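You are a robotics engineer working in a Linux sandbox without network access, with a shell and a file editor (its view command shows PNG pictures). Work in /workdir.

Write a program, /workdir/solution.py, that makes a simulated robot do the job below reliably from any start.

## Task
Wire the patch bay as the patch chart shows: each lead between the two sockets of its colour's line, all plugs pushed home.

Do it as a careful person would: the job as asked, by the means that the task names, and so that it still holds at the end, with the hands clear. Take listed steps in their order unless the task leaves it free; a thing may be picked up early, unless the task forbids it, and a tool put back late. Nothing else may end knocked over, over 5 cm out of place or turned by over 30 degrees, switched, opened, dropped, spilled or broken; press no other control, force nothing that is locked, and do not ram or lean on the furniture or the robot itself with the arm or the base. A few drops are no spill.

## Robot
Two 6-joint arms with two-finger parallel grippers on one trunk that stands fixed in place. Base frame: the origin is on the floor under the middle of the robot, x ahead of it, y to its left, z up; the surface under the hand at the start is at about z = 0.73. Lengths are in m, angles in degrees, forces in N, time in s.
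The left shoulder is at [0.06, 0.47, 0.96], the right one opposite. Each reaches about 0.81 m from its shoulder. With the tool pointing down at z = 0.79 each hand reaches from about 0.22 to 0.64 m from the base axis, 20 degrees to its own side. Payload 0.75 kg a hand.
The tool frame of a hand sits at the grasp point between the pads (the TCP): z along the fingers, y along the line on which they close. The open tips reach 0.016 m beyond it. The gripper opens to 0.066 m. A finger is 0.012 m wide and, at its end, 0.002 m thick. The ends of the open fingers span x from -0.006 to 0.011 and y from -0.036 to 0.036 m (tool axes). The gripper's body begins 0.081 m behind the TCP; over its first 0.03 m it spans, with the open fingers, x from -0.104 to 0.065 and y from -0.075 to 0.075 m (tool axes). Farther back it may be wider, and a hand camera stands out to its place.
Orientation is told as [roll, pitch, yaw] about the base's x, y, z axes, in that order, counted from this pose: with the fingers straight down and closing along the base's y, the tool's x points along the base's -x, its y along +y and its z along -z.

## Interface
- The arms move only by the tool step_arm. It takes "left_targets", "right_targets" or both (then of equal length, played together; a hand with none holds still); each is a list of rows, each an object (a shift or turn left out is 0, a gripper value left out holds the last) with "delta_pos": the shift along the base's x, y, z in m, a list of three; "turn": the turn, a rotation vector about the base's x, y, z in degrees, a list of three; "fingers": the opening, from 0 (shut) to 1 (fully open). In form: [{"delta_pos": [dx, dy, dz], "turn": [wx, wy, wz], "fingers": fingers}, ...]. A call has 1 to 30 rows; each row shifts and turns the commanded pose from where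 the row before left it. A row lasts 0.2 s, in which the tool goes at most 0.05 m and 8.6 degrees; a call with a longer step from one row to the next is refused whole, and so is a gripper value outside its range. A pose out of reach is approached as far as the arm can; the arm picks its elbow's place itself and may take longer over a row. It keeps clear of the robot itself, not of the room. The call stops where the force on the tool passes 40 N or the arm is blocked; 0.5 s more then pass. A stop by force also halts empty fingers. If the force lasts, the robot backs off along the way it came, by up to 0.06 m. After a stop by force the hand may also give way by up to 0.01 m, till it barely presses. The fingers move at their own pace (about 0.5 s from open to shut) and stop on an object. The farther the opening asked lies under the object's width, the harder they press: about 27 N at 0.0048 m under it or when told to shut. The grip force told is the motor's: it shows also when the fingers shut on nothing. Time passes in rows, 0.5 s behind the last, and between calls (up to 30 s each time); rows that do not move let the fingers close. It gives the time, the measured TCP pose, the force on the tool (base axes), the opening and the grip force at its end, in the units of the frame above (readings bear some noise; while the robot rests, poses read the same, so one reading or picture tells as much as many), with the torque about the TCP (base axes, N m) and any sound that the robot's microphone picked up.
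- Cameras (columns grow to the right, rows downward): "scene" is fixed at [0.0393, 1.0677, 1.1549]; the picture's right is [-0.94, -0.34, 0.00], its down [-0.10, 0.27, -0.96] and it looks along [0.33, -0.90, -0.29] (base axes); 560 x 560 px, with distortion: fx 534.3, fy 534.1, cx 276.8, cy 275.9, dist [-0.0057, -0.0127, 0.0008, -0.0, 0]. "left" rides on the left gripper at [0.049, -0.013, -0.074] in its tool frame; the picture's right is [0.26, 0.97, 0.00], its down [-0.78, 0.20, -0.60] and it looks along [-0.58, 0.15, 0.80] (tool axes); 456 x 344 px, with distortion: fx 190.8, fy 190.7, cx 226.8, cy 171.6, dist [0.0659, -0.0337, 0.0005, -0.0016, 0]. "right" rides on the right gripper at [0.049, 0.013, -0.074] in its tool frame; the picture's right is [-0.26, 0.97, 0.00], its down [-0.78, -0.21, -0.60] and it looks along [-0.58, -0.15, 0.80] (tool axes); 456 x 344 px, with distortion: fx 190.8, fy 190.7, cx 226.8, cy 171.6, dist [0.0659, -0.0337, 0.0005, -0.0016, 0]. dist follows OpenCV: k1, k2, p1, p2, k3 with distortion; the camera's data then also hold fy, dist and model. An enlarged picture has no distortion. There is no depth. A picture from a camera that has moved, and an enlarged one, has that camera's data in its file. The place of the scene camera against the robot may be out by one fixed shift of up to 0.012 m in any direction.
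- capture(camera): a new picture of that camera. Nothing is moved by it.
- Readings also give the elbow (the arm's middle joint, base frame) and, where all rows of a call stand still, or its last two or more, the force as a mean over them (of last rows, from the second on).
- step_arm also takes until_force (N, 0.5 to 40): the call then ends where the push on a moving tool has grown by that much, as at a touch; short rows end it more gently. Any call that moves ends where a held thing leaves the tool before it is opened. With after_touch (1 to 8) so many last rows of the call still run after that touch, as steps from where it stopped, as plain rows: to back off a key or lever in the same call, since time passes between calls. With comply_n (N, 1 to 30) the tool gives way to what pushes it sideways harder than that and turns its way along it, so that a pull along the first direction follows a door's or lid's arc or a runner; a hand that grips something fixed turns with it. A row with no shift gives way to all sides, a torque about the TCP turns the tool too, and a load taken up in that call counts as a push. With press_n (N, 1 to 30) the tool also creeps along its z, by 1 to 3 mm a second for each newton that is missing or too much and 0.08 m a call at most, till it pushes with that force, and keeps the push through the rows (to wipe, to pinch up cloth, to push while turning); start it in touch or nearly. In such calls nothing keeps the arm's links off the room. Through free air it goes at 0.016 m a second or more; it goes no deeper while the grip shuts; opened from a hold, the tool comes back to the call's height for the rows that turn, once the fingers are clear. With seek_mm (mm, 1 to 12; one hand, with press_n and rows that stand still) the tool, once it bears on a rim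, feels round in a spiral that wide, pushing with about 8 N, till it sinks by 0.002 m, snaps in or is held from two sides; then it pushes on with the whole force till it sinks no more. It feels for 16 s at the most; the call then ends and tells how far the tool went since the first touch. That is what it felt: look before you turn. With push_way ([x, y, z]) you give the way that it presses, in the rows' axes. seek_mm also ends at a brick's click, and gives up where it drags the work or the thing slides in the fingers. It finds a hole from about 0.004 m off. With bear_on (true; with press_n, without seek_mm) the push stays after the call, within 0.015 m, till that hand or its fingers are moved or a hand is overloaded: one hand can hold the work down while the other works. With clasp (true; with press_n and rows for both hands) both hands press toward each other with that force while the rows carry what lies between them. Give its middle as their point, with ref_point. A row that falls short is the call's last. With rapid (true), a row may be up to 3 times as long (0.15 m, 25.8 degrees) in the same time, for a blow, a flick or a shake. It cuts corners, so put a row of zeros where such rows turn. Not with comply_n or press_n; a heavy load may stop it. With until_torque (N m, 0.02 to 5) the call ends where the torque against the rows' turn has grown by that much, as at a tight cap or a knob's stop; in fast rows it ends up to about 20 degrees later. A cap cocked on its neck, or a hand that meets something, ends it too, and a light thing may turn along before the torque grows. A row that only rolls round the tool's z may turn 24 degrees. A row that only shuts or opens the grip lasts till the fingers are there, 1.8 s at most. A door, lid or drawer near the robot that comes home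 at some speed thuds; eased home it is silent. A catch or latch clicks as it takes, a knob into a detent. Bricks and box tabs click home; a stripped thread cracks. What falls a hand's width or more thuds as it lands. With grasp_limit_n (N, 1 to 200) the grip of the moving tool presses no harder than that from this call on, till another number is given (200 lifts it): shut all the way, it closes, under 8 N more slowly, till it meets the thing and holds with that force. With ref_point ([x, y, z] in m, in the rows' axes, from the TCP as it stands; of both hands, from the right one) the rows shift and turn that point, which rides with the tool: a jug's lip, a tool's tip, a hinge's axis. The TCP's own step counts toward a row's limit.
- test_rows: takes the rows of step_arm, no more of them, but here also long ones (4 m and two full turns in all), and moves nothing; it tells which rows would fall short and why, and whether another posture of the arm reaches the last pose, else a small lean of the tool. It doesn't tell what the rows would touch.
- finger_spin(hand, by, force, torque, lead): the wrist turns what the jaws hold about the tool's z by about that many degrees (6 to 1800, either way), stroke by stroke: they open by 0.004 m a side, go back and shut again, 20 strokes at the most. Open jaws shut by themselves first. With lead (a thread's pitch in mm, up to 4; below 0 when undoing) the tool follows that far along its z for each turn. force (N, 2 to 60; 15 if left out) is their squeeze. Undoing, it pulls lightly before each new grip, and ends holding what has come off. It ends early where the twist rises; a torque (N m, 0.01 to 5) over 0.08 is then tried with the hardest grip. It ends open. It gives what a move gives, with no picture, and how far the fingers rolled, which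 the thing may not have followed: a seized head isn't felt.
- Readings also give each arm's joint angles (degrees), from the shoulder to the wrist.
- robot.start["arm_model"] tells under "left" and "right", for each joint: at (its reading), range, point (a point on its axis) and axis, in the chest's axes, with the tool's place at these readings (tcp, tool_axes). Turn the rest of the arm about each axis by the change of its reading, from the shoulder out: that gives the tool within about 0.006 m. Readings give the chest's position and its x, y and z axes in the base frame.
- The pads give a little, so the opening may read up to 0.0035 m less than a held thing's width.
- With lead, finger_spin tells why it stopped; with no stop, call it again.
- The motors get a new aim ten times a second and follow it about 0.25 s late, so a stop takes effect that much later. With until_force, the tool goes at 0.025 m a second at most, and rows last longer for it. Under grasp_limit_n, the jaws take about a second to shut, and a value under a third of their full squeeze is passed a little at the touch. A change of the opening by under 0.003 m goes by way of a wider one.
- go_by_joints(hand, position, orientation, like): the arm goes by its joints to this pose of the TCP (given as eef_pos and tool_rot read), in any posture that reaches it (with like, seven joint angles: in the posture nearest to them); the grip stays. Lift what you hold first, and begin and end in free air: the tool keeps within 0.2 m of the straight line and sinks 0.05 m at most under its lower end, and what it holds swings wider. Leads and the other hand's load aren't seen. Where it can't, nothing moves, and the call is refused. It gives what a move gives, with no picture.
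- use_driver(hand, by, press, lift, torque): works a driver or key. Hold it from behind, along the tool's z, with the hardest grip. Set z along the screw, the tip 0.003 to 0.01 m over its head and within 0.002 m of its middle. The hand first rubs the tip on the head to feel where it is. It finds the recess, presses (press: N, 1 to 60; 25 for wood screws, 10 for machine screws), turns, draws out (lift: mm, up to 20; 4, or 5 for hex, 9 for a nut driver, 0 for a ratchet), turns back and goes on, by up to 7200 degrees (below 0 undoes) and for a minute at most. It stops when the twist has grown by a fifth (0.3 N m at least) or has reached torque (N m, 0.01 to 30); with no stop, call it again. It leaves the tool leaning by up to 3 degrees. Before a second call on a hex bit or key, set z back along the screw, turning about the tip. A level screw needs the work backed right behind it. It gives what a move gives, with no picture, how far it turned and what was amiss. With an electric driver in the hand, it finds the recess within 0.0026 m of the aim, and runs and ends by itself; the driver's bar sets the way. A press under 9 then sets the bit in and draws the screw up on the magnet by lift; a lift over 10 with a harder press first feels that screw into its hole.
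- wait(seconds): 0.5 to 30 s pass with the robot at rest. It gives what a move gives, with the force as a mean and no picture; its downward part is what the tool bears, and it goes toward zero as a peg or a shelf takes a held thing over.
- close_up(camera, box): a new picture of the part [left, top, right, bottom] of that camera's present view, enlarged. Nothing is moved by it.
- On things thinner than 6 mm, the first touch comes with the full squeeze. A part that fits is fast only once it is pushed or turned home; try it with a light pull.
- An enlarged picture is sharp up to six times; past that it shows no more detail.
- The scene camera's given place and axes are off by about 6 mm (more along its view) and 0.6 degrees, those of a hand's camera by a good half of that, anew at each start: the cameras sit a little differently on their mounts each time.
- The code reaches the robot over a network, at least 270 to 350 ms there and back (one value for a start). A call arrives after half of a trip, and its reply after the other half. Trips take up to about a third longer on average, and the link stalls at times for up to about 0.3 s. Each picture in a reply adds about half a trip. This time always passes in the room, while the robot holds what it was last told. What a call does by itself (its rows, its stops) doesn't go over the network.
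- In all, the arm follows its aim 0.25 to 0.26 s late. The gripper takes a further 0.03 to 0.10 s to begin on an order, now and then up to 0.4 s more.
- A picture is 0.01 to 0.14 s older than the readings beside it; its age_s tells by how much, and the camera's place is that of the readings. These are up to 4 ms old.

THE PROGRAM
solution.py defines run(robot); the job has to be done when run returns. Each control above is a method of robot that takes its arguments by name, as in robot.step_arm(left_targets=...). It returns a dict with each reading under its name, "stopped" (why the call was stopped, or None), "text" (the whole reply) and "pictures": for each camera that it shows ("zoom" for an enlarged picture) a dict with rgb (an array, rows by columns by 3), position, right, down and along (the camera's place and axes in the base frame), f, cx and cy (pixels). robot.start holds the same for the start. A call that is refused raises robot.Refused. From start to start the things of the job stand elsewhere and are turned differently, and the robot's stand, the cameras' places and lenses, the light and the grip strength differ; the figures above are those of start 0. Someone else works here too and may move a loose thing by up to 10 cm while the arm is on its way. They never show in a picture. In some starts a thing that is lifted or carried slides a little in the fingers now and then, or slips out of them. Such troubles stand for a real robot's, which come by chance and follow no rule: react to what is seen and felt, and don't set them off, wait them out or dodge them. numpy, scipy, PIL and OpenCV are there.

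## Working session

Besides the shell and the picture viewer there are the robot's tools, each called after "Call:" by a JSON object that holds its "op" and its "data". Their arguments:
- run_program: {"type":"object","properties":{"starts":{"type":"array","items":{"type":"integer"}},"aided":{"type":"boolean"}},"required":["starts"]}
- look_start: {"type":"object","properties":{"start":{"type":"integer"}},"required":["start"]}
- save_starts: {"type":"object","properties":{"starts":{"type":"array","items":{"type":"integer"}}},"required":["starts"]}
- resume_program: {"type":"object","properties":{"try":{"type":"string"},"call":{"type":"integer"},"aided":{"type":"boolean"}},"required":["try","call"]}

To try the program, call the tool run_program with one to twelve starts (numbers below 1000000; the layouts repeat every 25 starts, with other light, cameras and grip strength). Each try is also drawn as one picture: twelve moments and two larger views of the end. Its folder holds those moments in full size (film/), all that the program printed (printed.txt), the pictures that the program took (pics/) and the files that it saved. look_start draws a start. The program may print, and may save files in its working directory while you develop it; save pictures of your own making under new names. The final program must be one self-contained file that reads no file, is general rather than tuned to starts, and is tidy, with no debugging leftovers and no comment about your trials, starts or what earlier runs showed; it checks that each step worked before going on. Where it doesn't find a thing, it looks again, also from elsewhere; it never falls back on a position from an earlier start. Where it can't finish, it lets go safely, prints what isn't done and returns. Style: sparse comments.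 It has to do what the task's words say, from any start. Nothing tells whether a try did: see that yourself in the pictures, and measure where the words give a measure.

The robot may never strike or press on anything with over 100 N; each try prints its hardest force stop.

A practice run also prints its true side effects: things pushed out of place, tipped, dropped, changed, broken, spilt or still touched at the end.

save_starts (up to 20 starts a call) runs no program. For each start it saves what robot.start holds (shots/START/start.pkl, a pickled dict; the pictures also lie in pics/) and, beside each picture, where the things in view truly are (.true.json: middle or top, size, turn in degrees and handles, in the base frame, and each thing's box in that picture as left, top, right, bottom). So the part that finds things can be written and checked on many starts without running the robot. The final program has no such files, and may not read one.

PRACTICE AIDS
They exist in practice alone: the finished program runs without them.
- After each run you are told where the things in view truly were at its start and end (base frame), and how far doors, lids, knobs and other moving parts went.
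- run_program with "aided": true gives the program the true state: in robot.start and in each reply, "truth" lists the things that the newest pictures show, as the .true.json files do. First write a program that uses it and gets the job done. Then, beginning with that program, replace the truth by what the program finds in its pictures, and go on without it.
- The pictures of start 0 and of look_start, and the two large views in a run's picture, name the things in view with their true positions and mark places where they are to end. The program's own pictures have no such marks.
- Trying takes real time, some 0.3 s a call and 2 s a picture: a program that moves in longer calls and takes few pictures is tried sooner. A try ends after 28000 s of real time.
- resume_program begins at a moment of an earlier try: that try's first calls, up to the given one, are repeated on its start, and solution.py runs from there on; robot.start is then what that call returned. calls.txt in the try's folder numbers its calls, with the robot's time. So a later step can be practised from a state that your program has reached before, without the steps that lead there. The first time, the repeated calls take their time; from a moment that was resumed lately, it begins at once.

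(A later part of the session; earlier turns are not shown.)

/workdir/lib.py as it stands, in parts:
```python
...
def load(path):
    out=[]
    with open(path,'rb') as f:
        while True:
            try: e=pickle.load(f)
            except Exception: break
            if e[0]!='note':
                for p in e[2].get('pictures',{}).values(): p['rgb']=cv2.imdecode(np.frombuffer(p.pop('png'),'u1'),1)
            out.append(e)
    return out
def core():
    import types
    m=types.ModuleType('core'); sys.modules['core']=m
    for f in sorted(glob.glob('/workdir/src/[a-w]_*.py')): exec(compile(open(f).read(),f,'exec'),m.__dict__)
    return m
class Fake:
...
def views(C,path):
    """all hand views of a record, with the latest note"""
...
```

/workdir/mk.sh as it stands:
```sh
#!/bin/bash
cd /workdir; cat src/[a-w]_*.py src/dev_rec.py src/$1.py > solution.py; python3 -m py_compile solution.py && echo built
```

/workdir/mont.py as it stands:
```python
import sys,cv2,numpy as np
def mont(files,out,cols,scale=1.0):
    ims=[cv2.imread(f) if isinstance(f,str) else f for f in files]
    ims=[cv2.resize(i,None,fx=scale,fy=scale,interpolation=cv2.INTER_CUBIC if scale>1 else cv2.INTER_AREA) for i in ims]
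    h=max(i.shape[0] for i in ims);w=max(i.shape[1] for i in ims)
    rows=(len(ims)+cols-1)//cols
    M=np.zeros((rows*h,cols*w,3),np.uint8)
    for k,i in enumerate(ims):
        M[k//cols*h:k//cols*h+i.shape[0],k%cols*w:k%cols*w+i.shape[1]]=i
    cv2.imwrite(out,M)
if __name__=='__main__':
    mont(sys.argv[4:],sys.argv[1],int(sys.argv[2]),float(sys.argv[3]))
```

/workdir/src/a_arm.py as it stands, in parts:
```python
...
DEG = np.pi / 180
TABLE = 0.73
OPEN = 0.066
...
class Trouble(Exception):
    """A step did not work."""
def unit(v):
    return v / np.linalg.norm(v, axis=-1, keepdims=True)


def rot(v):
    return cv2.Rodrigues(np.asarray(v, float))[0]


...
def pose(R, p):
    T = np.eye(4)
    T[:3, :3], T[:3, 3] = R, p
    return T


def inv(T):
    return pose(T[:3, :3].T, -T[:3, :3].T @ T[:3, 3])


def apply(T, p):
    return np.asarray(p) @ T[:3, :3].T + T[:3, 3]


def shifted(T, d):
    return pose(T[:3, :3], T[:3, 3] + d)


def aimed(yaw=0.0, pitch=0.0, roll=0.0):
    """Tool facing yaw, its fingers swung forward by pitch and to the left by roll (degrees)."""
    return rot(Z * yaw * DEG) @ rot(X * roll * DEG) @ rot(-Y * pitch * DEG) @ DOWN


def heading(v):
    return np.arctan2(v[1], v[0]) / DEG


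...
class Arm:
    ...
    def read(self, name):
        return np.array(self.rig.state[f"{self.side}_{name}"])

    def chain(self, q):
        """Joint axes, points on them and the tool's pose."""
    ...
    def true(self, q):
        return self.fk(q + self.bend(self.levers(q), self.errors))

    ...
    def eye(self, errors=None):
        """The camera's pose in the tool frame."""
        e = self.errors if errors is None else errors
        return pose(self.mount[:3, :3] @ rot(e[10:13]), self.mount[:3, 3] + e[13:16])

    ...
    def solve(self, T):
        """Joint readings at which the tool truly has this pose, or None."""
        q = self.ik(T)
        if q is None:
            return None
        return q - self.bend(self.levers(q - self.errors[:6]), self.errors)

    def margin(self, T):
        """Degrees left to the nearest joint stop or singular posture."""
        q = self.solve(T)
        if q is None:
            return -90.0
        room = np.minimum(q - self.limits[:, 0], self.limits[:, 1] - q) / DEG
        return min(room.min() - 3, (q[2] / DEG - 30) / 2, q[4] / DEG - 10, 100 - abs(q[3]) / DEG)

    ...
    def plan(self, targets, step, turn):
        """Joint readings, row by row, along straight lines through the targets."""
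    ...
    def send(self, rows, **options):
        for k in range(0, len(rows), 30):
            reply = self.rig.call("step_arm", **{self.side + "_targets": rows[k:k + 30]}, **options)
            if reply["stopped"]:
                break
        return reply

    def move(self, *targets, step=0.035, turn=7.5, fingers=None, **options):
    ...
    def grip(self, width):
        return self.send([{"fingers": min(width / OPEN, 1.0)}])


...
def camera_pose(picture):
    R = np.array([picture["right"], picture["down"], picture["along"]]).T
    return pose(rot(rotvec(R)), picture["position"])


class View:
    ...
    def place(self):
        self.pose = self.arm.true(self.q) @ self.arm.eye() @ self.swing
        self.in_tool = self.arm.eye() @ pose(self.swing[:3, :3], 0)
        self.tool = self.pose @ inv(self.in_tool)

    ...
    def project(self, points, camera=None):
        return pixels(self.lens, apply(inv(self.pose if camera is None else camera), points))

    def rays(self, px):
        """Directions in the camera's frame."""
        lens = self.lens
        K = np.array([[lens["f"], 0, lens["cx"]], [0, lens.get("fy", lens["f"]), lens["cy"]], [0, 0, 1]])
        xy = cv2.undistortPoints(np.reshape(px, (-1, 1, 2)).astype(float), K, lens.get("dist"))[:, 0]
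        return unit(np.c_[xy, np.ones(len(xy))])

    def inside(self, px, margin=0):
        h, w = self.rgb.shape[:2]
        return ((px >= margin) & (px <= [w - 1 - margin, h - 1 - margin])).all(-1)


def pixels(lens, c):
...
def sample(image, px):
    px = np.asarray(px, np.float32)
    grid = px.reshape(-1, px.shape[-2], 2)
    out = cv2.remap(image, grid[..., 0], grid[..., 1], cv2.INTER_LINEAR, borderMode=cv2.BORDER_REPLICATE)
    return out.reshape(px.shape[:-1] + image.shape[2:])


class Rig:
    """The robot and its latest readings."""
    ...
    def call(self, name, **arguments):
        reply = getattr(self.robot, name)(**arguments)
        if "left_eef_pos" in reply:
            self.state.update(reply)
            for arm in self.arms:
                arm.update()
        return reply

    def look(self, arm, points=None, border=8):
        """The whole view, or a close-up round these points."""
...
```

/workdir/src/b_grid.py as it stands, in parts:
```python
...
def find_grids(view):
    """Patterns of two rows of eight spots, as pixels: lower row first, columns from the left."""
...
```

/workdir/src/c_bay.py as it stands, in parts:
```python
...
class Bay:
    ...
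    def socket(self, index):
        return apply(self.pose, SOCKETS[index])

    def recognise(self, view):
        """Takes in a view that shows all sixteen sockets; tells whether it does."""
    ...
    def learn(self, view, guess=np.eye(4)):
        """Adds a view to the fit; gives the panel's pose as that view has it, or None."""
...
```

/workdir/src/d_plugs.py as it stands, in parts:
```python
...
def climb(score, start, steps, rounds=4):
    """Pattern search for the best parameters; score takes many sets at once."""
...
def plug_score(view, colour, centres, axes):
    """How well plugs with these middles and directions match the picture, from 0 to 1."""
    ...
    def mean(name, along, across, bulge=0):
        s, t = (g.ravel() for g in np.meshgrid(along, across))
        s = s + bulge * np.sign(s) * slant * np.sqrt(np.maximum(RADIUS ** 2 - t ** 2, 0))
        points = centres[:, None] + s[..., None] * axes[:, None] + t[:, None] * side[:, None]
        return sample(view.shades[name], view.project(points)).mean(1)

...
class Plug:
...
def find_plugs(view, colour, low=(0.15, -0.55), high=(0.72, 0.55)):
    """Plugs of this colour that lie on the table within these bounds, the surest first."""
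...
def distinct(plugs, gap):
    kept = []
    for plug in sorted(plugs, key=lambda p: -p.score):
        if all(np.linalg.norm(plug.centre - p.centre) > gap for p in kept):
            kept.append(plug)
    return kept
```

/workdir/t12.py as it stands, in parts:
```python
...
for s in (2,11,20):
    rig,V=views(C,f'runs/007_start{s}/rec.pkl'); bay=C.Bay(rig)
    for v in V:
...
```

View /workdir/v/a.png

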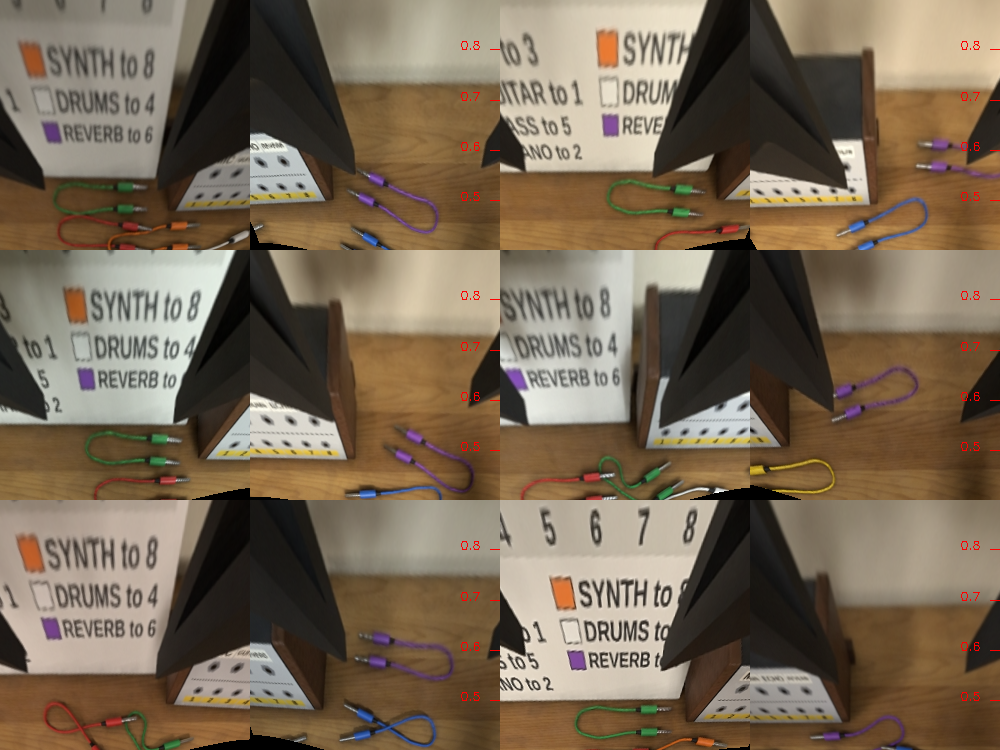

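```bash
cd /workdir && cat > t13.py <<'E'
from lib import *
from mont import mont
C=core()
ims=[]
for s in (1,2,9,11,20,23):
    rig,V=views(C,f'runs/007_start{s}/rec.pkl'); bay=C.Bay(rig)
    for v in V:
        if v.tag=='bay' and v.lens['f']<200: bay.recognise(v)
    for v in V:
        if v.tag=='chart' and v.lens['f']<200:
            v.place(); g=C.find_grids(v)
            if g:
                r=v.rays(g[0]); fl=r[:,:2]/r[:,2:]; best=[]
                for asp in np.arange(0.8,1.6,0.01):
                    M=np.array([[0,(3.5-c)*0.04,(rr-.5)*0.04*asp] for rr in range(2) for c in range(8)])
                    _,a,t=cv2.solvePnP(M,fl,np.eye(3),None,flags=cv2.SOLVEPNP_SQPNP); T=C.pose(C.rot(a),t[:,0])
                    best.append((np.std(v.project(M,C.inv(T))-g[0]),asp,v.pose@T))
                e,asp,T=min(best,key=lambda b:b[0]); print(s,bay.place,round(e,2),round(asp,2),T[:3,3],T[:3,0],C.apply(C.inv(bay.pose),T[:3,3]))
    if s in(2,9):
        y,z=np.meshgrid(np.arange(0.3,-0.3,-0.0012),np.arange(0.15,-0.3,-0.0012)); G=C.apply(T,np.dstack([0*y,y,z]))
        for v in V:
            if v.tag in('chart','tabA') and v.lens['f']<200 and v.arm.side=='left' and s==9:
                v.place(); px=v.project(G); ims.append((C.sample(v.rgb,px)*v.inside(px)[...,None])[:,:,::-1])
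    if s in (2,9):
        p=rig.robot.start['pictures']['scene']; y,z=np.meshgrid(np.arange(0.6,-0.6,-0.0024),np.arange(1.5,0.7,-0.0024)); G=np.dstack([0*y+bay.place[0]+0.19,y,z])
        im=C.sample(p['rgb'],C.pixels(p,C.apply(C.inv(C.camera_pose(p)),G)))[:,:,::-1].copy()
        for zz in (0.8,0.9,1.0,1.1,1.2): cv2.putText(im,'-'+str(zz),(0,int((1.5-zz)/0.0024)+4),0,0.4,(0,0,255))
        for yy in (-.4,-.2,0,.2,.4): cv2.putText(im,'|'+str(yy),(int((.6-yy)/0.0024),330),0,0.4,(0,0,255))
        ims.append(im)
mont(ims,'v/a.png',2,1.0)
E
python3 t13.py
```

```text
1 [ 0.4919 -0.0039  0.7854  0.0447] 0.25 1.19 [0.5874 0.3803 0.9188] [ 0.849  -0.0021 -0.5283] [0.1126 0.3796 0.1334]
2 [ 0.4975 -0.0927  0.7854  0.011 ] 0.28 1.2 [0.5836 0.2993 0.9167] [ 0.8544 -0.0008 -0.5197] [0.0904 0.3911 0.1313]
9 [ 0.4828 -0.0533  0.7855 -0.0171] 0.29 1.18 [0.5904 0.3355 0.9184] [ 0.8638 -0.0103 -0.5038] [0.1009 0.3906 0.1329]
11 [0.5043 0.0688 0.7856 0.0097] 0.25 1.19 [0.5881 0.4341 0.9177] [ 0.8493  0.0312 -0.527 ] [0.0873 0.3645 0.1321]
20 [ 0.4786  0.0122  0.7857 -0.0626] 0.28 1.19 [0.5838 0.3839 0.9203] [ 0.8535  0.0009 -0.5211] [0.0817 0.3776 0.1346]
23 [ 0.4538 -0.0293  0.7855  0.007 ] 0.23 1.18 [0.5414 0.3464 0.9166] [ 0.866   0.0001 -0.5001] [0.0902 0.3751 0.1311]
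```

View /workdir/v/a.png

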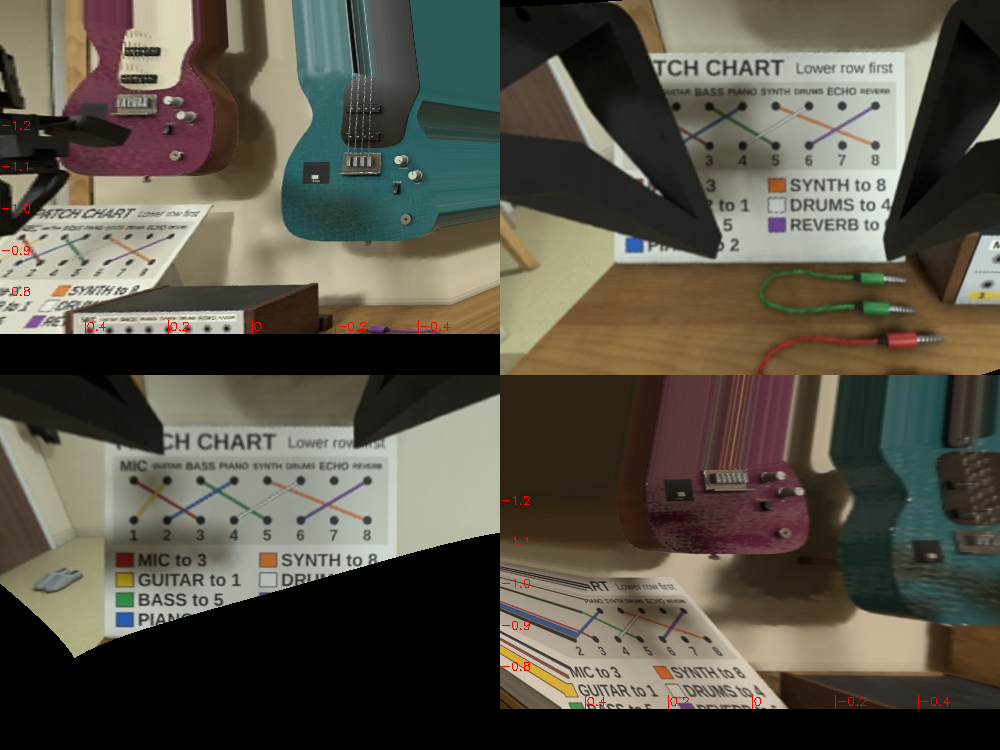

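```bash
cd /workdir && cat > t14.py <<'E'
from lib import *
from mont import mont
C=core()
ims=[]
for s in range(25):
    st=pickle.load(open(f'shots/{s}/start.pkl','rb')); rig=C.Rig(Fake(st)); p=st['pictures']['scene']; T=C.inv(C.camera_pose(p))
    for a in rig.arms:
        tool=a.tool; c=C.apply(T,C.apply(tool,[0,0,-0.09])); px=C.pixels(p,c)
        if c[2]<0.9 and (px>70).all() and (px<490).all() and len(ims)<6:
            k=3; im=cv2.resize((255*(p['rgb'][:,:,::-1]/255.)**0.55).astype('u1'),None,fx=k,fy=k,interpolation=cv2.INTER_CUBIC)
            for x in(-0.104,0.065):
                for y in(-0.075,0.075):
                    for z in(-0.081,-0.111): cv2.circle(im,tuple((k*C.pixels(p,C.apply(T,C.apply(tool,[x,y,z])))).astype(int).tolist()),3,(0,0,255) if x<0 else (0,255,0),-1)
            u,v=(px*k).astype(int); ims.append(im[v-200:v+160,u-200:u+200]); print(s,a.side,p['position'],tool[:3,3])
mont(ims,'v/a.png',3,1.0)
E
python3 t14.py
```

```text
0 left [0.0393 1.0677 1.1549] [0.3631 0.3345 1.0914]
1 right [-0.2721 -0.5557  1.2972] [ 0.3373 -0.1022  1.0117]
2 right [-0.0348 -0.9147  1.1103] [ 0.3191 -0.1504  1.029 ]
3 right [-0.3088 -0.5462  1.1921] [ 0.2868 -0.0282  1.0367]
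4 left [0.0191 1.0443 1.0939] [0.3466 0.2337 1.0686]
5 left [-0.2173  0.6748  1.4359] [0.3436 0.0826 1.0365]
```

View /workdir/v/a.png

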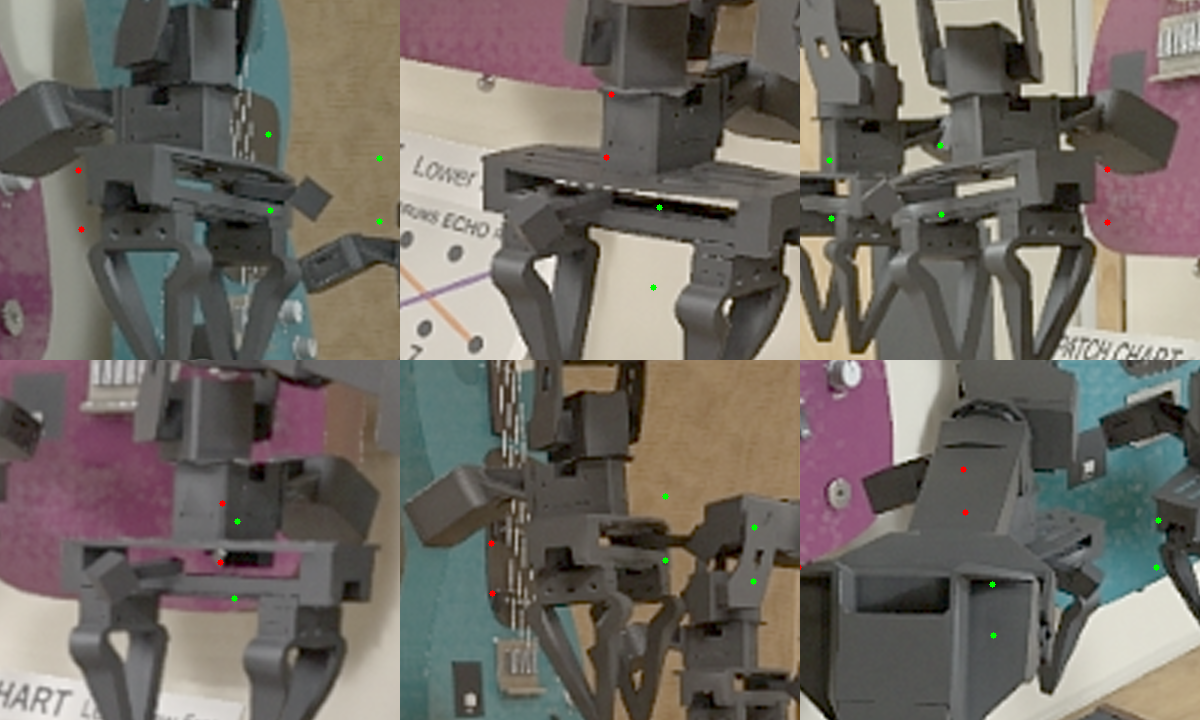

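```bash
cd /workdir && cat > t15.py <<'E'
from lib import *
from mont import mont
C=core()
ims=[]
for s in (2,9,20,23):
    rig,V=views(C,f'runs/007_start{s}/rec.pkl'); bay=C.Bay(rig)
    for v in V:
        if v.tag=='bay' and v.lens['f']<200: bay.recognise(v)
    v=[v for v in V if v.tag=='bay' and v.lens['f']<200][1]; v.place()
    p=rig.robot.start['pictures']['scene']; y,z=np.meshgrid(np.arange(0.1,-0.55,-0.003),np.arange(1.3,0.8,-0.003)); o=[]
    for dx in np.arange(0.12,0.25,0.01):
        G=np.dstack([0*y+bay.place[0]+dx,y,z]); pa=C.pixels(p,C.apply(C.inv(C.camera_pose(p)),G)); pb=v.project(G)
        a=C.sample(p['rgb'],pa).astype('f4'); b=C.sample(v.rgb,pb).astype('f4')
        m=(b[...,2]>b[...,0]*1.3)&(b[...,2]>40); m=cv2.morphologyEx(m.astype('u1'),cv2.MORPH_CLOSE,np.ones((21,21)))>0; m&=v.inside(pb)&(pa>0).all(-1)&(pa<559).all(-1)
        h=lambda i:(lambda g:cv2.GaussianBlur(g,(0,0),1.5)-cv2.GaussianBlur(g,(0,0),6))(np.log(i[...,0]+15))
        o.append((np.corrcoef(h(a)[m],h(b)[m])[0,1] if m.sum()>100 else 0,dx,a,b,m))
    c,dx,a,b,m=max(o,key=lambda t:t[0]); print(s,bay.place,[round(t[0],2) for t in o],dx,z[m].min(),y[m].min(),y[m].max())
    ims+= [a.astype('u1')[:,:,::-1],b.astype('u1')[:,:,::-1]]
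print(rig.arms[0].wrist,rig.arms[0].points,rig.arms[0].limits/C.DEG)
mont(ims,'v/a.png',4,1.0)
E
python3 t15.py
```

```text
2 [ 0.4975 -0.0927  0.7854  0.011 ] [np.float64(0.0), np.float64(-0.12), np.float64(-0.23), np.float64(-0.07), np.float64(0.0), np.float64(0.03), np.float64(0.01), np.float64(0.01), np.float64(0.03), np.float64(-0.01), np.float64(0.02), np.float64(0.1), np.float64(0.02)] 0.2300000000000001 0.9490000000000127 -0.4220000000000005 -0.2390000000000003
9 [ 0.4828 -0.0533  0.7855 -0.0171] [np.float64(-0.05), np.float64(-0.03), np.float64(0.05), np.float64(0.1), np.float64(0.01), np.float64(-0.02), np.float64(-0.09), np.float64(-0.16), np.float64(-0.09), np.float64(-0.03), np.float64(0.07), np.float64(0.0), np.float64(-0.09)] 0.15000000000000002 0.9370000000000132 -0.5090000000000006 -0.15800000000000022
20 [ 0.4786  0.0122  0.7857 -0.0626] [np.float64(-0.08), np.float64(-0.03), np.float64(-0.1), np.float64(-0.09), np.float64(-0.12), np.float64(-0.01), np.float64(0.04), np.float64(0.02), np.float64(0.03), np.float64(0.0), np.float64(0.14), np.float64(0.02), np.float64(0.03)] 0.22000000000000008 0.9430000000000129 -0.5480000000000006 -0.11000000000000018
23 [ 0.4538 -0.0293  0.7855  0.007 ] [np.float64(0.17), np.float64(0.12), np.float64(0.13), np.float64(0.14), np.float64(0.12), np.float64(0.03), np.float64(-0.1), np.float64(-0.17), np.float64(-0.08), np.float64(-0.0), np.float64(0.01), np.float64(-0.04), np.float64(-0.05)] 0.12 0.9370000000000132 -0.48500000000000054 -0.1310000000000002
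[-0.0001  0.0001 -0.1997] [[0.06   0.4699 0.9121]
 [0.06   0.4699 0.9601]
 [0.1273 0.4134 1.2531]
 [0.2802 0.2848 1.2622]
 [0.3567 0.2206 1.2667]
 [0.355  0.2221 1.162 ]] [[-175.  175.]
 [-104.   70.]
 [   2.  178.]
 [-175.  175.]
 [-105.  126.]
 [-175.  175.]]
```

View /workdir/v/a.png

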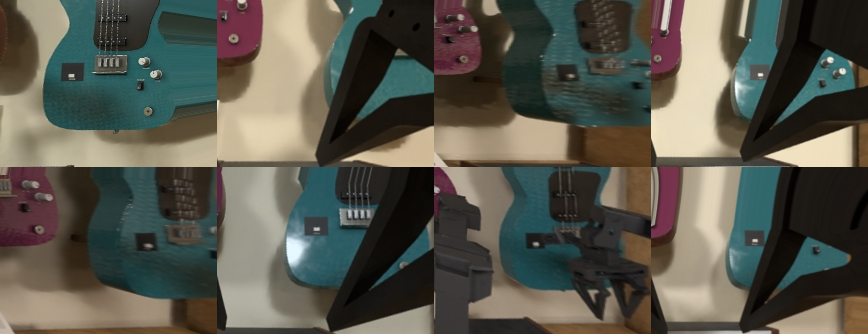

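```bash
cd /workdir && cat > t16.py <<'E'
from lib import *
from mont import mont
C=core()
ims=[]
for s,dx,A,B in ((9,0.15,(135,74),(109,72)),(20,0.22,(146,75),(98,60)),(23,0.12,(128,72),(103,71))):
    rig,V=views(C,f'runs/007_start{s}/rec.pkl'); bay=C.Bay(rig)
    for v in V:
        if v.tag=='bay' and v.lens['f']<200: bay.recognise(v)
    v=[v for v in V if v.tag=='bay' and v.lens['f']<200][1]; v.place()
    p=rig.robot.start['pictures']['scene']
    P=[np.array([bay.place[0]+dx,0.1-0.003*u,1.3-0.003*w]) for u,w in(A,B)]; O=[np.array(p['position']),v.pose[:3,3]]
    M=sum(np.eye(3)-np.outer(C.unit(a-o),C.unit(a-o)) for a,o in zip(P,O)); b=sum((np.eye(3)-np.outer(C.unit(a-o),C.unit(a-o)))@o for a,o in zip(P,O))
    Xp=np.linalg.solve(M,b); print(s,Xp,Xp-bay.place[:3])
    y,z=np.meshgrid(np.arange(0.4,-0.55,-0.003),np.arange(1.3,0.8,-0.003)); G=np.dstack([0*y+Xp[0],y,z])
    im=C.sample(v.rgb,v.project(G))[:,:,::-1].copy()
    for zz in (0.85,0.9,0.95,1.0,1.05,1.1): cv2.putText(im,'-'+str(zz),(100,int((1.3-zz)/0.003)+4),0,0.35,(0,0,255))
    for yy in (-.4,-.2,0,.2): cv2.putText(im,'|'+str(yy),(int((.4-yy)/0.003),160),0,0.35,(0,0,255))
    ims.append(im)
mont(ims,'v/a.png',3,1.3)
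E
python3 t16.py; python3 - <<'E'
import json,glob
for s in range(25):
    P={}
    for f in glob.glob(f'/workdir/shots/{s}/pics/*.true.json'):
        for t in json.load(open(f))['things']:
            if 'plug' not in t['name'] and 'lead' not in t['name'] or 'purple patch plug' in t['name']: P[t['name']+str(t['centre'])]=t.get('yaw')
    print(s,P)
E
```

```text
9 [ 0.6081 -0.2163  1.0776] [ 0.1252 -0.163   0.2921]
20 [ 0.6353 -0.1733  1.0959] [ 0.1567 -0.1855  0.3102]
23 [ 0.5522 -0.2233  1.0926] [ 0.0983 -0.194   0.3071]
0 {}
1 {}
2 {}
3 {}
4 {}
5 {}
6 {}
7 {}
8 {}
9 {}
10 {}
11 {}
12 {}
13 {}
14 {}
15 {}
16 {}
17 {}
18 {}
19 {}
20 {}
21 {}
22 {}
23 {}
24 {}
```

View /workdir/v/a.png

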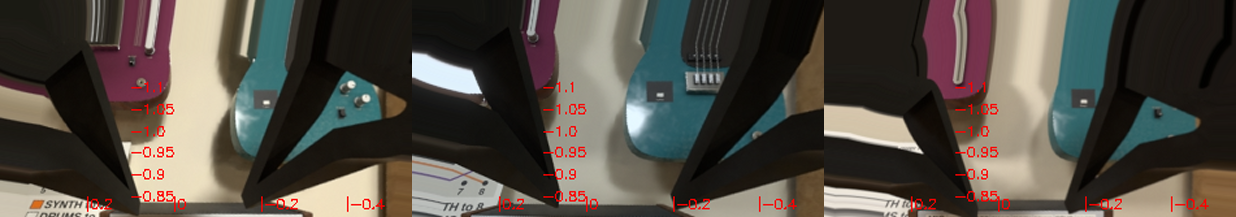

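```bash
cd /workdir && cat > t17.py <<'E'
from lib import *
from mont import mont
C=core()
ims=[]
for s in (0,2,4,7):
    st=pickle.load(open(f'shots/{s}/start.pkl','rb')); p=st['pictures']['scene']; T=C.inv(C.camera_pose(p)); print(s,p['position'])
    im=(255*(p['rgb'][:,:,::-1]/255.)**0.55).astype('u1').copy()
    def line(a,b,c):
        P=np.linspace(a,b,50); cc=C.apply(T,P); px=C.pixels(p,cc)
        for q,z in zip(px,cc[:,2]):
            if z>0.1 and np.abs(q).max()<700: cv2.circle(im,tuple(q.astype(int).tolist()),1,c,-1)
    for x,z,c in((0.2,0.85,(0,0,255)),(0.2,0.80,(0,255,0)),(0.1,0.85,(255,0,0))): line([x,-0.6,z],[x,0.6,z],c)
    ims.append(im[130:])
mont(ims,'v/a.png',2,1.0)
E
python3 t17.py
```

```text
0 [0.0393 1.0677 1.1549]
2 [-0.0348 -0.9147  1.1103]
4 [0.0191 1.0443 1.0939]
7 [0.1865 0.8832 1.1881]
```

View /workdir/v/a.png

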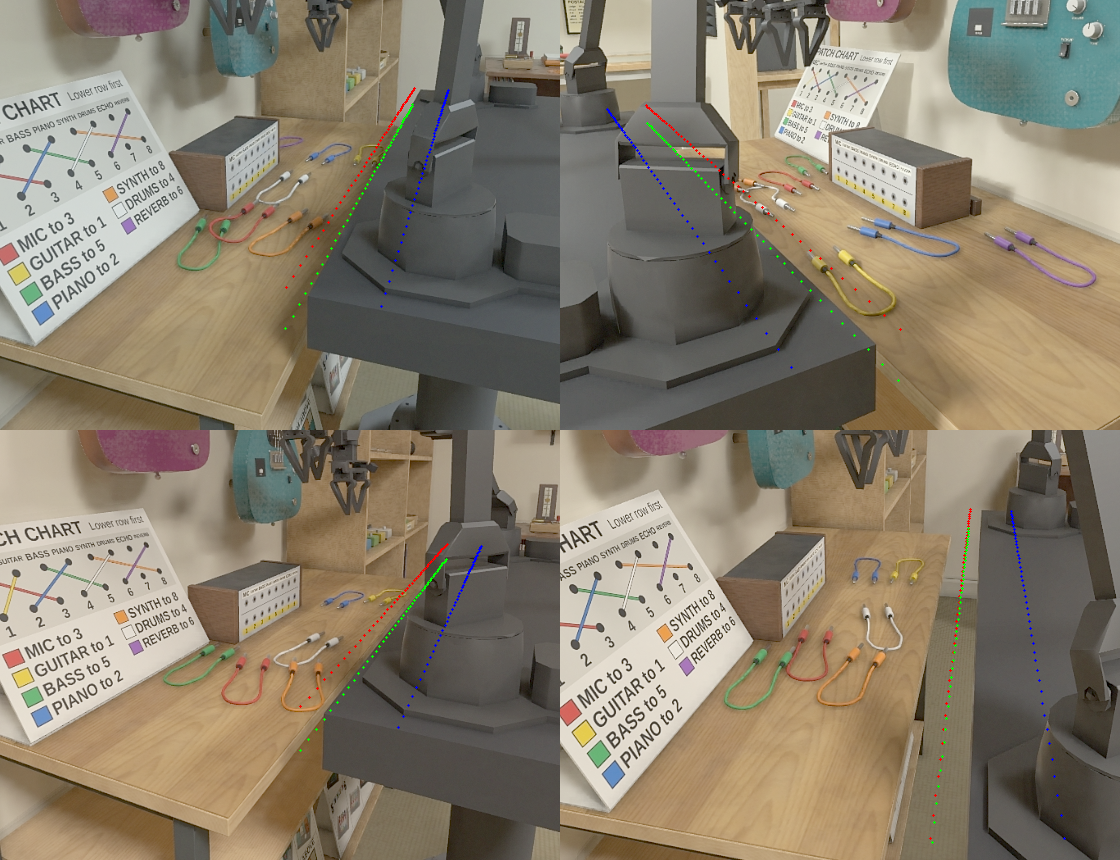

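```bash
cd /workdir && cat > src/e_room.py <<'E'


# ---------------------------------------------------------------- free space

FINGERTIP = np.array([0.003, 0, 0.016])


def hand_balls(opening):
    """Balls (x, y, z, radius in the tool frame) that stand for the hand and wrist."""
    w = opening / 2
    pairs = [(0.003, w + 0.002, 0.008, 0.006), (0.002, w + 0.005, -0.01, 0.010), (0, w + 0.011, -0.035, 0.016),
             (0, w + 0.016, -0.06, 0.022), (0, 0.055, -0.1, 0.028), (0, 0.02, -0.1, 0.028)]
    singles = [(0.052, 0, -0.075, 0.024), (-0.08, 0, -0.125, 0.032), (-0.04, 0, -0.14, 0.025),
               (0, 0, -0.145, 0.036), (0, 0, -0.2, 0.042)]
    return np.array(singles + [(x, s * y, z, r) for x, y, z, r in pairs for s in (1, -1)])


def box_gap(points, low, high):
    out = np.maximum(np.subtract(low, points), points - high)
    return np.linalg.norm(np.maximum(out, 0), axis=-1) + np.minimum(out.max(-1), 0)


def rod_gap(points, a, b):
    t = np.clip((points - a) @ (b - a) / ((b - a) @ (b - a)), 0, 1)
    return np.linalg.norm(points - a - t[..., None] * (b - a), axis=-1)


class Room:
    """What the hands must keep clear of, apart from the table top."""

    def __init__(self, rig, bay):
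        self.rig, self.bay = rig, bay
        self.chart = None
        self.filled = {}

    def gap(self, points):
        """Distances to the bay, its plugs, the chart, the wall with what hangs on it, and the robot's stand."""
        local = apply(inv(self.bay.pose), points)
        x, y = self.bay.place[:2]
        gaps = [box_gap(local, [-0.004, -0.15, -1], [0.15, 0.15, 0.057]),
                box_gap(points, [x + 0.095, -1, 0.92], [2, y - 0.07, 2]),
                box_gap(points, [x + 0.095, -1, 1.04], [2, 1, 2]),
                box_gap(points, [-1, -1, 0.775], [0.172, 1, 0.835]),
                x + 0.21 - points[..., 0]]
        gaps += [rod_gap(points, arm.shoulder, arm.shoulder - 0.1 * Z) - 0.09 for arm in self.rig.arms]
        gaps += [rod_gap(local, SOCKETS[k], SOCKETS[k] - 0.045 * X) - RADIUS for k in self.filled]
        if self.chart is not None:
            gaps.append(box_gap(apply(inv(self.chart), points), [0, -0.215, -0.3], [0.3, 0.215, 0.11]))
        return np.min(gaps, axis=0)

    def clearance(self, T, opening):
        balls = hand_balls(opening)
        return (self.gap(apply(T, balls[:, :3])) - balls[:, 3]).min()

    def route(self, arm, goal, opening, held=None):
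        """Poses that lead to the goal through free air."""
        start, balls = arm.tool, hand_balls(opening)
        if held is not None:
            balls = np.r_[balls, np.c_[held.at(np.array([TAIL, 0.015, TIP])), [0.005] * 3]]

        def room(T):
            points = apply(T, balls[:, :3])
            return (np.minimum(self.gap(points), points[:, 2] - TABLE - 0.02) - balls[:, 3]).min()

        def drawn_back(T, height, back):
            x, y, z = T[:3, 3]
            return pose(T[:3, :3], [max(min(x, self.bay.place[0] - back), 0.29), y, max(z, height)])

        wanted, best = min(0.02, room(start) - 0.003, room(goal) - 0.003), (-1, None)
        for height, back in [(None, 0), (0.8, -1), (0.8, 0.11), (0.84, 0.11), (0.84, 0.16), (0.88, 0.13), (0.93, 0.13)]:
            way = [goal] if height is None else [drawn_back(T, height, back) for T in (start, goal)] + [goal]
            if all(arm.margin(T) > 0 for T in way[:-1]):
                least = min(room(arm.true(q)) for q in arm.plan(way, 0.02, 10))
                if least >= wanted:
                    return way
                best = max(best, (least, way), key=lambda b: b[0])
        if best[0] < min(wanted, 0.005) - 0.005:
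            raise Trouble(f"the {arm.side} hand finds no free way")
        return best[1]
E
cat > src/f_chart.py <<'E'


# ---------------------------------------------------------------- the chart

DOTS = SOCKETS * [1, 0.048 / 0.033, 0.057 / 0.040]


def read_chart(view):
    """The chart's pose and, for each colour, its lower and upper socket; None if it does not show well."""
    for grid in find_grids(view):
        rays = view.rays(grid)
        _, turn, shift = cv2.solvePnP(DOTS, rays[:, :2] / rays[:, 2:], np.eye(3), None, flags=cv2.SOLVEPNP_SQPNP)
        board = view.pose @ pose(rot(turn), shift[:, 0])
        warp = cv2.findHomography(DOTS[:, 1:], rays[:, :2] / rays[:, 2:])[0]

        def colours(points):
            flat = np.c_[points[:, 1:], np.ones(len(points))] @ warp.T
            return sample(view.rgb.astype(np.float32) + 3, pixels(view.lens, flat * np.sign(flat[:, 2:])))

        fits = {}
        for lower, upper in itertools.product(range(8), range(8, 16)):
            line = np.linspace(DOTS[lower], DOTS[upper], 41)[7:-7]
            aside = 0.005 * unit(np.cross(X, line[-1] - line[0]))
            ink, paper = colours(line), np.maximum(colours(line + aside), colours(line - aside))
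            tint = np.log(ink[:, ::2] / ink[:, 1:2]) - np.median(np.log(paper[:, ::2] / paper[:, 1:2]), 0)
            strong = np.linalg.norm(tint, axis=1) > 0.25
            nearest = np.argmax(tint @ unit(np.array(list(TINTS.values())) + 1e-9)[:-1].T, 1)
            for k, name in enumerate(TINTS):
                fits[name, lower, upper] = np.mean(strong & (nearest == k))
            outline = np.maximum(*(np.min([colours(line + s * t * aside).mean(1) for t in (0.3, 0.45, 0.6)], 0)
                                   for s in (1, -1)))
            fits["white", lower, upper] = np.mean(~strong & (ink.mean(1) > 1.06 * outline))
        lines = {}
        for name in TINTS:
            (second, _), (first, ends) = sorted((fit, key[1:]) for key, fit in fits.items() if key[0] == name)[-2:]
            if first > 0.55 and first > second + 0.15:
                lines[name] = ends
        if len(set(itertools.chain(*lines.values()))) == 2 * len(TINTS):
            return board, lines
    return None
E
cat > t18.py <<'E'
from lib import *
from mont import mont
import time
C=core()
for s in (1,2,3,5,7,9,11,12,15,18,20,23):
    rig,V=views(C,f'runs/007_start{s}/rec.pkl'); bay=C.Bay(rig); o=[]
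    for v in V:
        if v.tag=='bay' and v.lens['f']<200: bay.recognise(v)
    for v in V:
        if v.tag=='chart':
            v.place(); t=time.time(); r=C.read_chart(v)
            o.append(None if r is None else (''.join(f'{k[0]}{a+1}{b-7}' for k,(a,b) in r[1].items()),C.apply(r[0],[0,-0.2,-0.198]).round(3)))
    print(s,o,round(time.time()-t,2))
E
python3 t18.py
```

```text
1 [None, ('r31o85y12g53b24p68w46', array([0.552, 0.192, 0.733]))] 0.65
2 [('r31o85y12g53b24p68w46', array([0.544, 0.097, 0.73 ])), ('r31o85y12g53b24p68w46', array([0.543, 0.097, 0.732]))] 0.38
3 [None, None] 0.09
5 [('r31o85y12g53b24p68w46', array([0.496, 0.105, 0.726])), ('r31o85y12g53b24p68w46', array([0.498, 0.106, 0.724]))] 0.71
7 [None, None] 0.09
9 [('r31o85y12g53b24p68w46', array([0.55 , 0.142, 0.735])), ('r31o85y12g53b24p68w46', array([0.554, 0.142, 0.732]))] 0.61
11 [None, ('r31o85y12g53b24p68w46', array([0.552, 0.255, 0.735]))] 0.65
12 [None, ('r31o85y12g53b24p68w46', array([0.54 , 0.198, 0.728]))] 0.87
15 [('r31o85y12g53b24p68w46', array([0.464, 0.177, 0.731])), ('r31o85y12g53b24p68w46', array([0.465, 0.178, 0.731]))] 0.67
18 [None, None] 0.07
20 [None, ('r31o85y12g53b24p68w46', array([0.544, 0.199, 0.735]))] 0.92
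23 [('r31o85y12g53b24p68w46', array([0.495, 0.151, 0.733])), ('r31o85y12g53b24p68w46', array([0.494, 0.151, 0.734]))] 0.49
```

```bash
cd /workdir && cat > src/dev_rec.py <<'E'


# ---------------------------------------------------------------- development recorder
import pickle as _pickle, time as _time, traceback as _tb
np.set_printoptions(precision=4,suppress=True,linewidth=200)
_LOG=None; _REC=None
def log(*a):
    global _LOG
    if _LOG is None: _LOG=open('log.txt','w')
    print(f'[{_REC.n} t={_REC.t}]',*a,file=_LOG,flush=True)
def note(tag,**kw): _REC.note(tag,**kw)
class Recorder:
    def __init__(self, robot, name='rec.pkl'):
        global _REC
        _REC=self; self.t=0
        self._r=robot; self.start=robot.start; self.Refused=robot.Refused; self.n=0
        self.f=open(name,'wb'); self._put('start',{},robot.start); self.t0=_time.time()
    def _put(self,name,args,r):
        r=dict(r)
        if 'pictures' in r:
            r['pictures']={k:{**{a:b for a,b in p.items() if a!='rgb'},'png':cv2.imencode('.png',p['rgb'])[1].tobytes()} for k,p in r['pictures'].items()}
        _pickle.dump((name,args,r),self.f); self.f.flush()
    def note(self,tag,**kw):
        _pickle.dump(('note',tag,kw),self.f); self.f.flush()
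    def __getattr__(self,name):
        def f(**kw):
            r=getattr(self._r,name)(**kw); self.n+=1; self.t=r.get('time',self.t)
            self._put(name,kw,r)
            extra=[l for l in r['text'].split('\n') if l and not l.startswith(('left_','right_','chest','time','taken','truth')) and 'allow' not in l and 'of its own' not in l]
            if extra or r['stopped']: log('  ',name,r['stopped'],extra)
            return r
        return f
E
cat > src/g_job.py <<'E'


# ---------------------------------------------------------------- the job

GAPE = 0.030


def sighting(arm, R, target, distance):
    """The tool's pose, turned as R, that has the target in the free part of its camera's view."""
    eye = arm.eye()
    return pose(R, target - R @ apply(eye, distance * np.array([0, -0.42, 0.91])))


def grasp_pose(plug, pitch, roll, along=0.0):
    """The tool's pose for gripping a lying plug, with the lowest corner of the fingertips on the table."""
    R = aimed(heading(plug.axis), pitch, roll)
    corners = np.array([[x, y, 0] for x in (-0.006, 0.006) for y in (-RADIUS, RADIUS)])
    height = plug.centre[2] - TABLE + (corners @ R[2]).min()
    return pose(R, plug.at(along) - R @ FINGERTIP - R[:, 2] * height / R[2, 2])


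class Job:
    def __init__(self, robot):
        self.rig = Rig(robot)
        self.arms = self.rig.arms
        self.bay = Bay(self.rig)
        self.room = Room(self.rig, self.bay)
        self.known = {}

    def travel(self, arm, goal, held=None, fingers=None, **options):
        opening = max(float(arm.read("opening")), fingers or 0)
        return arm.move(*self.room.route(arm, goal, opening, held), fingers=fingers, **options)

    def rest(self, arm):
        return pose(aimed(0, 20), [0.3, 0.34 * arm.sign, 0.97])

    def find_bay(self, arm):
        for yaw, pitch, y in ((0, 48, 0.05), (-12, 44, 0.05), (12, 50, 0.05), (0, 54, 0.0), (0, 40, 0.1),
                              (-20, 50, 0.15), (20, 45, 0.0)):
            arm.move(pose(aimed(yaw * arm.sign, pitch), [0.3, y * arm.sign, 0.92]), fingers=OPEN)
            note('find')
            if self.bay.recognise(self.rig.look(arm)):
                return
        raise Trouble("the patch bay was not found")

    def calibrate(self, arm):
        s = arm.sign
        for yaw, pitch, roll, distance, y in ((0, 50, 0, 0.19, 0.03), (20, 45, 0, 0.18, 0.08), (0, 45, 22, 0.18, 0.09),
                                              (0, 68, 0, 0.18, 0.05), (0, 45, -25, 0.18, 0.03),
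                                              (-35, 50, 0, 0.2, 0.0), (-55, 35, 0, 0.22, 0.03),
                                              (-20, 25, 0, 0.19, 0.05), (0, 22, -15, 0.19, 0.03)):
            target = apply(self.bay.pose, [0, y * s, 0])
            T = sighting(arm, aimed(yaw * s, pitch, roll * s), target, distance)
            log('cal', yaw, pitch, roll, round(arm.margin(T), 1), round(self.room.clearance(T, OPEN), 3))
            if arm.margin(T) > 0 and self.room.clearance(T, OPEN) > 0.02:
                self.travel(arm, T)
                note('cal')
                view = self.rig.look(arm, apply(self.bay.pose, [[0, y * s + d, 0] for d in (-0.09, 0.09)]))
                seen = self.bay.learn(view)
                log('  seen', seen is not None and len(view.empty), self.bay.place)

    def study_chart(self):
        arm = self.arms[0]
        for yaw, pitch, y in ((0, 66, 0.38), (0, 58, 0.38), (12, 66, 0.38), (-12, 62, 0.4), (0, 74, 0.34)):
            self.travel(arm, pose(aimed(yaw, pitch), [0.33, self.bay.place[1] + y, 0.98]))
            note('chart')
            whole = self.rig.look(arm)
            for grid in find_grids(whole):
                corners = whole.pose[:3, 3] + whole.rays(grid) @ whole.pose[:3, :3].T
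                found = read_chart(self.rig.look(arm, corners, 16))
                if found:
                    self.room.chart, self.lines = found
                    return
        raise Trouble("the patch chart could not be read")

    def on_table(self, view, plug):
        """Whether the line of sight to this plug is free of the bay and the chart."""
        line = np.linspace(plug.centre, view.pose[:3, 3], 30)
        return self.room.gap(line).min() > 0

    def scan(self, arm):
        for pitch in (-14, 10, 33):
            self.travel(arm, pose(aimed(0, pitch), [0.33, 0.2 * arm.sign, 0.93]), fingers=OPEN)
            note('scan')
            view = self.rig.look(arm)
            for colour in TINTS:
                found = [p for p in find_plugs(view, colour) if p.score > 0.55 and self.on_table(view, p)]
                self.known[colour] = distinct(self.known.get(colour, []) + found, 0.025)

    def insertion_pose(self, held, socket, roll, gap):
        """The tool's pose that has the held plug's tip this far before the socket."""
        across = unit(np.cross(np.cross(held.axis, Y), held.axis))
        in_tool = pose(np.c_[held.axis, across, np.cross(held.axis, across)], held.at(TIP))
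        return self.bay.pose @ pose(rot(X * roll * DEG), SOCKETS[socket] - gap * X) @ inv(in_tool)
E
cat > src/x_exp1.py <<'E'
def in_hand(job,arm,guess,view):
    def make(p):
        p=np.atleast_2d(p); ang=np.arctan2(guess.axis[2],-guess.axis[0])+p[:,2]
        a=np.c_[-np.cos(ang),0*ang,np.sin(ang)]
        return np.c_[guess.centre[0]+p[:,0],0*ang,guess.centre[2]+p[:,1]],a
    def score(p):
        c,a=make(p)
        return plug_score(view,guess.colour,apply(view.tool,c),a@view.tool[:3,:3].T)-0.01*((p/[0.004,0.0015,3*DEG])**2).sum(1)
    b,s=climb(score,[0,0,0],[0.002,0.001,2*DEG]); c,a=make(b)
    log('in hand',b[:2]*1000,b[2]/DEG,s)
    return Plug(guess.colour,c[0],a[0],s)
def show(job,arm,tag,held=None,sock=None):
    o=[tag,'F',arm.read('force'),'Tq',arm.read('wrist_torque'),'open',arm.read('opening'),arm.read('finger_force')]
    if held is not None:
        B=inv(job.bay.pose)@arm.tool; o+=['tip',(apply(B,held.at(TIP))-SOCKETS[sock])*1000,'ax',(B[:3,:3]@held.axis)[1:]/DEG]
    log(*o)
def run(robot):
    robot=Recorder(robot)
    try: run2(robot)
    except Exception: log(_tb.format_exc()); raise
def run2(robot):
    job=Job(robot); rig=job.rig; L,R=job.arms
    for a in job.arms: a.move(job.rest(a))
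    for a in (R,L):
        job.find_bay(a); job.calibrate(a); job.scan(a)
        if a is L: job.study_chart(); log(job.lines,job.room.chart)
        job.travel(a,job.rest(a))
    note('calibrated',errors=[a.errors for a in job.arms],place=job.bay.place,white=[a.white for a in job.arms])
    for c,ps in job.known.items():
        for p in ps: log(c,p.centre,round(heading(p.axis)),round(p.score,2))
    count=0
    for colour in ('red','white','purple','green','blue','orange'):
        sock=job.lines[colour][0]; best=None
        for p in job.known[colour][:2]:
            for arm in job.arms:
                for roll in (0,-10,10,-20,20):
                    G=grasp_pose(p,22,roll); H=shifted(G,0.05*Z)
                    held=Plug(colour,apply(inv(G),p.centre),G[:3,:3].T@p.axis,1)
                    if min(arm.margin(G),arm.margin(H))<3 or min(job.room.clearance(T,GAPE) for T in (G,H))<0.008: continue
                    for r2 in (0,-10,10,-20,20):
                        I=job.insertion_pose(held,sock,r2,-0.032)
                        if arm.margin(I)>4:
                            cost=abs(roll)+abs(r2)-min(arm.margin(I),15)-500*min(job.room.clearance(H,GAPE),0.04)
                            if best is None or cost<best[0]: best=(cost,p,arm,roll,r2)
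        if best is None: log(colour,'no direct way'); continue
        _,p,arm,roll,r2=best; log('=====',colour,arm.side,roll,r2)
        for k in range(2):
            job.travel(arm,shifted(grasp_pose(p,22,roll),0.05*Z),fingers=GAPE)
            note('hover',colour=colour); v=rig.look(arm,p.at(np.array([-0.05,0.065])),20)
            f=find_plugs(v,colour,p.centre[:2]-0.04,p.centre[:2]+0.04)
            if not f: break
            q=min(f,key=lambda q:np.linalg.norm(q.centre-p.centre)); log('hover',(q.centre-p.centre)*1000,heading(q.axis)-heading(p.axis),q.score); p=q
        if not f: log('lost'); job.travel(arm,job.rest(arm)); continue
        G=grasp_pose(p,22,roll)
        arm.move(shifted(G,0.008*Z),step=0.02); log('above',(arm.tool-G)[:3,3]*1000); show(job,arm,'above')
        note('low',colour=colour); rig.look(arm,p.at(np.array([-0.03,0.05])),20)
        arm.move(shifted(G,-0.002*Z),step=0.005); log('down',(arm.tool-G)[:3,3]*1000); show(job,arm,'down')
        note('down',colour=colour); rig.look(arm,p.at(np.array([-0.03,0.05])),20)
        arm.grip(0); log('shut',(arm.tool-G)[:3,3]*1000); show(job,arm,'shut')
        T=arm.tool; held=Plug(colour,apply(inv(T),p.centre),T[:3,:3].T@p.axis,1); log('held',held.centre*1000,held.axis)
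        note('shut',colour=colour,held=vars(held)); rig.look(arm,p.at(np.array([-0.03,0.05])),10)
        arm.move(shifted(G,0.05*Z),step=0.02); show(job,arm,'lifted')
        note('lifted',colour=colour,held=vars(held)); v=rig.look(arm,apply(arm.tool,held.at(np.array([-0.03,0.05]))),10)
        if arm.read('opening')<0.008: log('empty'); arm.grip(OPEN); job.travel(arm,job.rest(arm)); continue
        in_hand(job,arm,held,v)
        held.centre[1]=0; held.axis[1]=0; held.axis=unit(held.axis)
        job.travel(arm,job.insertion_pose(held,sock,r2,0.03),held,step=0.025)
        for gap in (0.012,0.004):
            arm.move(job.insertion_pose(held,sock,r2,gap),step=0.01)
            note('standoff',colour=colour,held=vars(held),sock=sock); v=rig.look(arm,apply(arm.tool,held.at(np.array([-0.03,0.065]))),10)
            show(job,arm,'standoff',held,sock); in_hand(job,arm,held,v)
            job.bay.learn(v); log('sockets',getattr(v,'empty',None))
        rig.call('capture',camera='scene')
        way=job.bay.pose[:3,0]
        if count%2==0:
            arm.send([{}]*2,press_n=15,seek_mm=4,push_way=way.tolist()); show(job,arm,'seek',held,sock)
        else:
            for k in range(6):
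                r=arm.send([{'delta_pos':(way*0.004).tolist()}]*2); show(job,arm,f'push{k}',held,sock)
                if r['stopped'] or apply(inv(job.bay.pose)@arm.tool,held.at(TIP))[0]<0.008*k-0.015: break
        count+=1
        note('pushed',colour=colour,held=vars(held),sock=sock); rig.look(arm,apply(arm.tool,held.at(np.array([-0.03,0.05]))),10)
        arm.send([{}]*3); show(job,arm,'rest',held,sock)
        if apply(inv(job.bay.pose)@arm.tool,held.at(TIP))[0]<0.026:
            arm.send([{}]*2,press_n=25,seek_mm=5,push_way=way.tolist()); show(job,arm,'seek2',held,sock)
            note('pushed2',colour=colour,held=vars(held),sock=sock); rig.look(arm,apply(arm.tool,held.at(np.array([-0.03,0.05]))),10)
        arm.grip(0.022); show(job,arm,'opened',held,sock)
        job.room.filled[sock]=colour
        arm.move(shifted(arm.tool,0.05*Z-0.02*way),step=0.015); show(job,arm,'away',held,sock)
        note('after',colour=colour,sock=sock); rig.look(arm,apply(job.bay.pose,SOCKETS[sock]+[[-0.06,0,0],[0,0,0.02]]),20)
        job.travel(arm,job.rest(arm))
        if count>=4: break
    rig.call('capture',camera='scene')
E
./mk.sh x_exp1
```

```text
built
```

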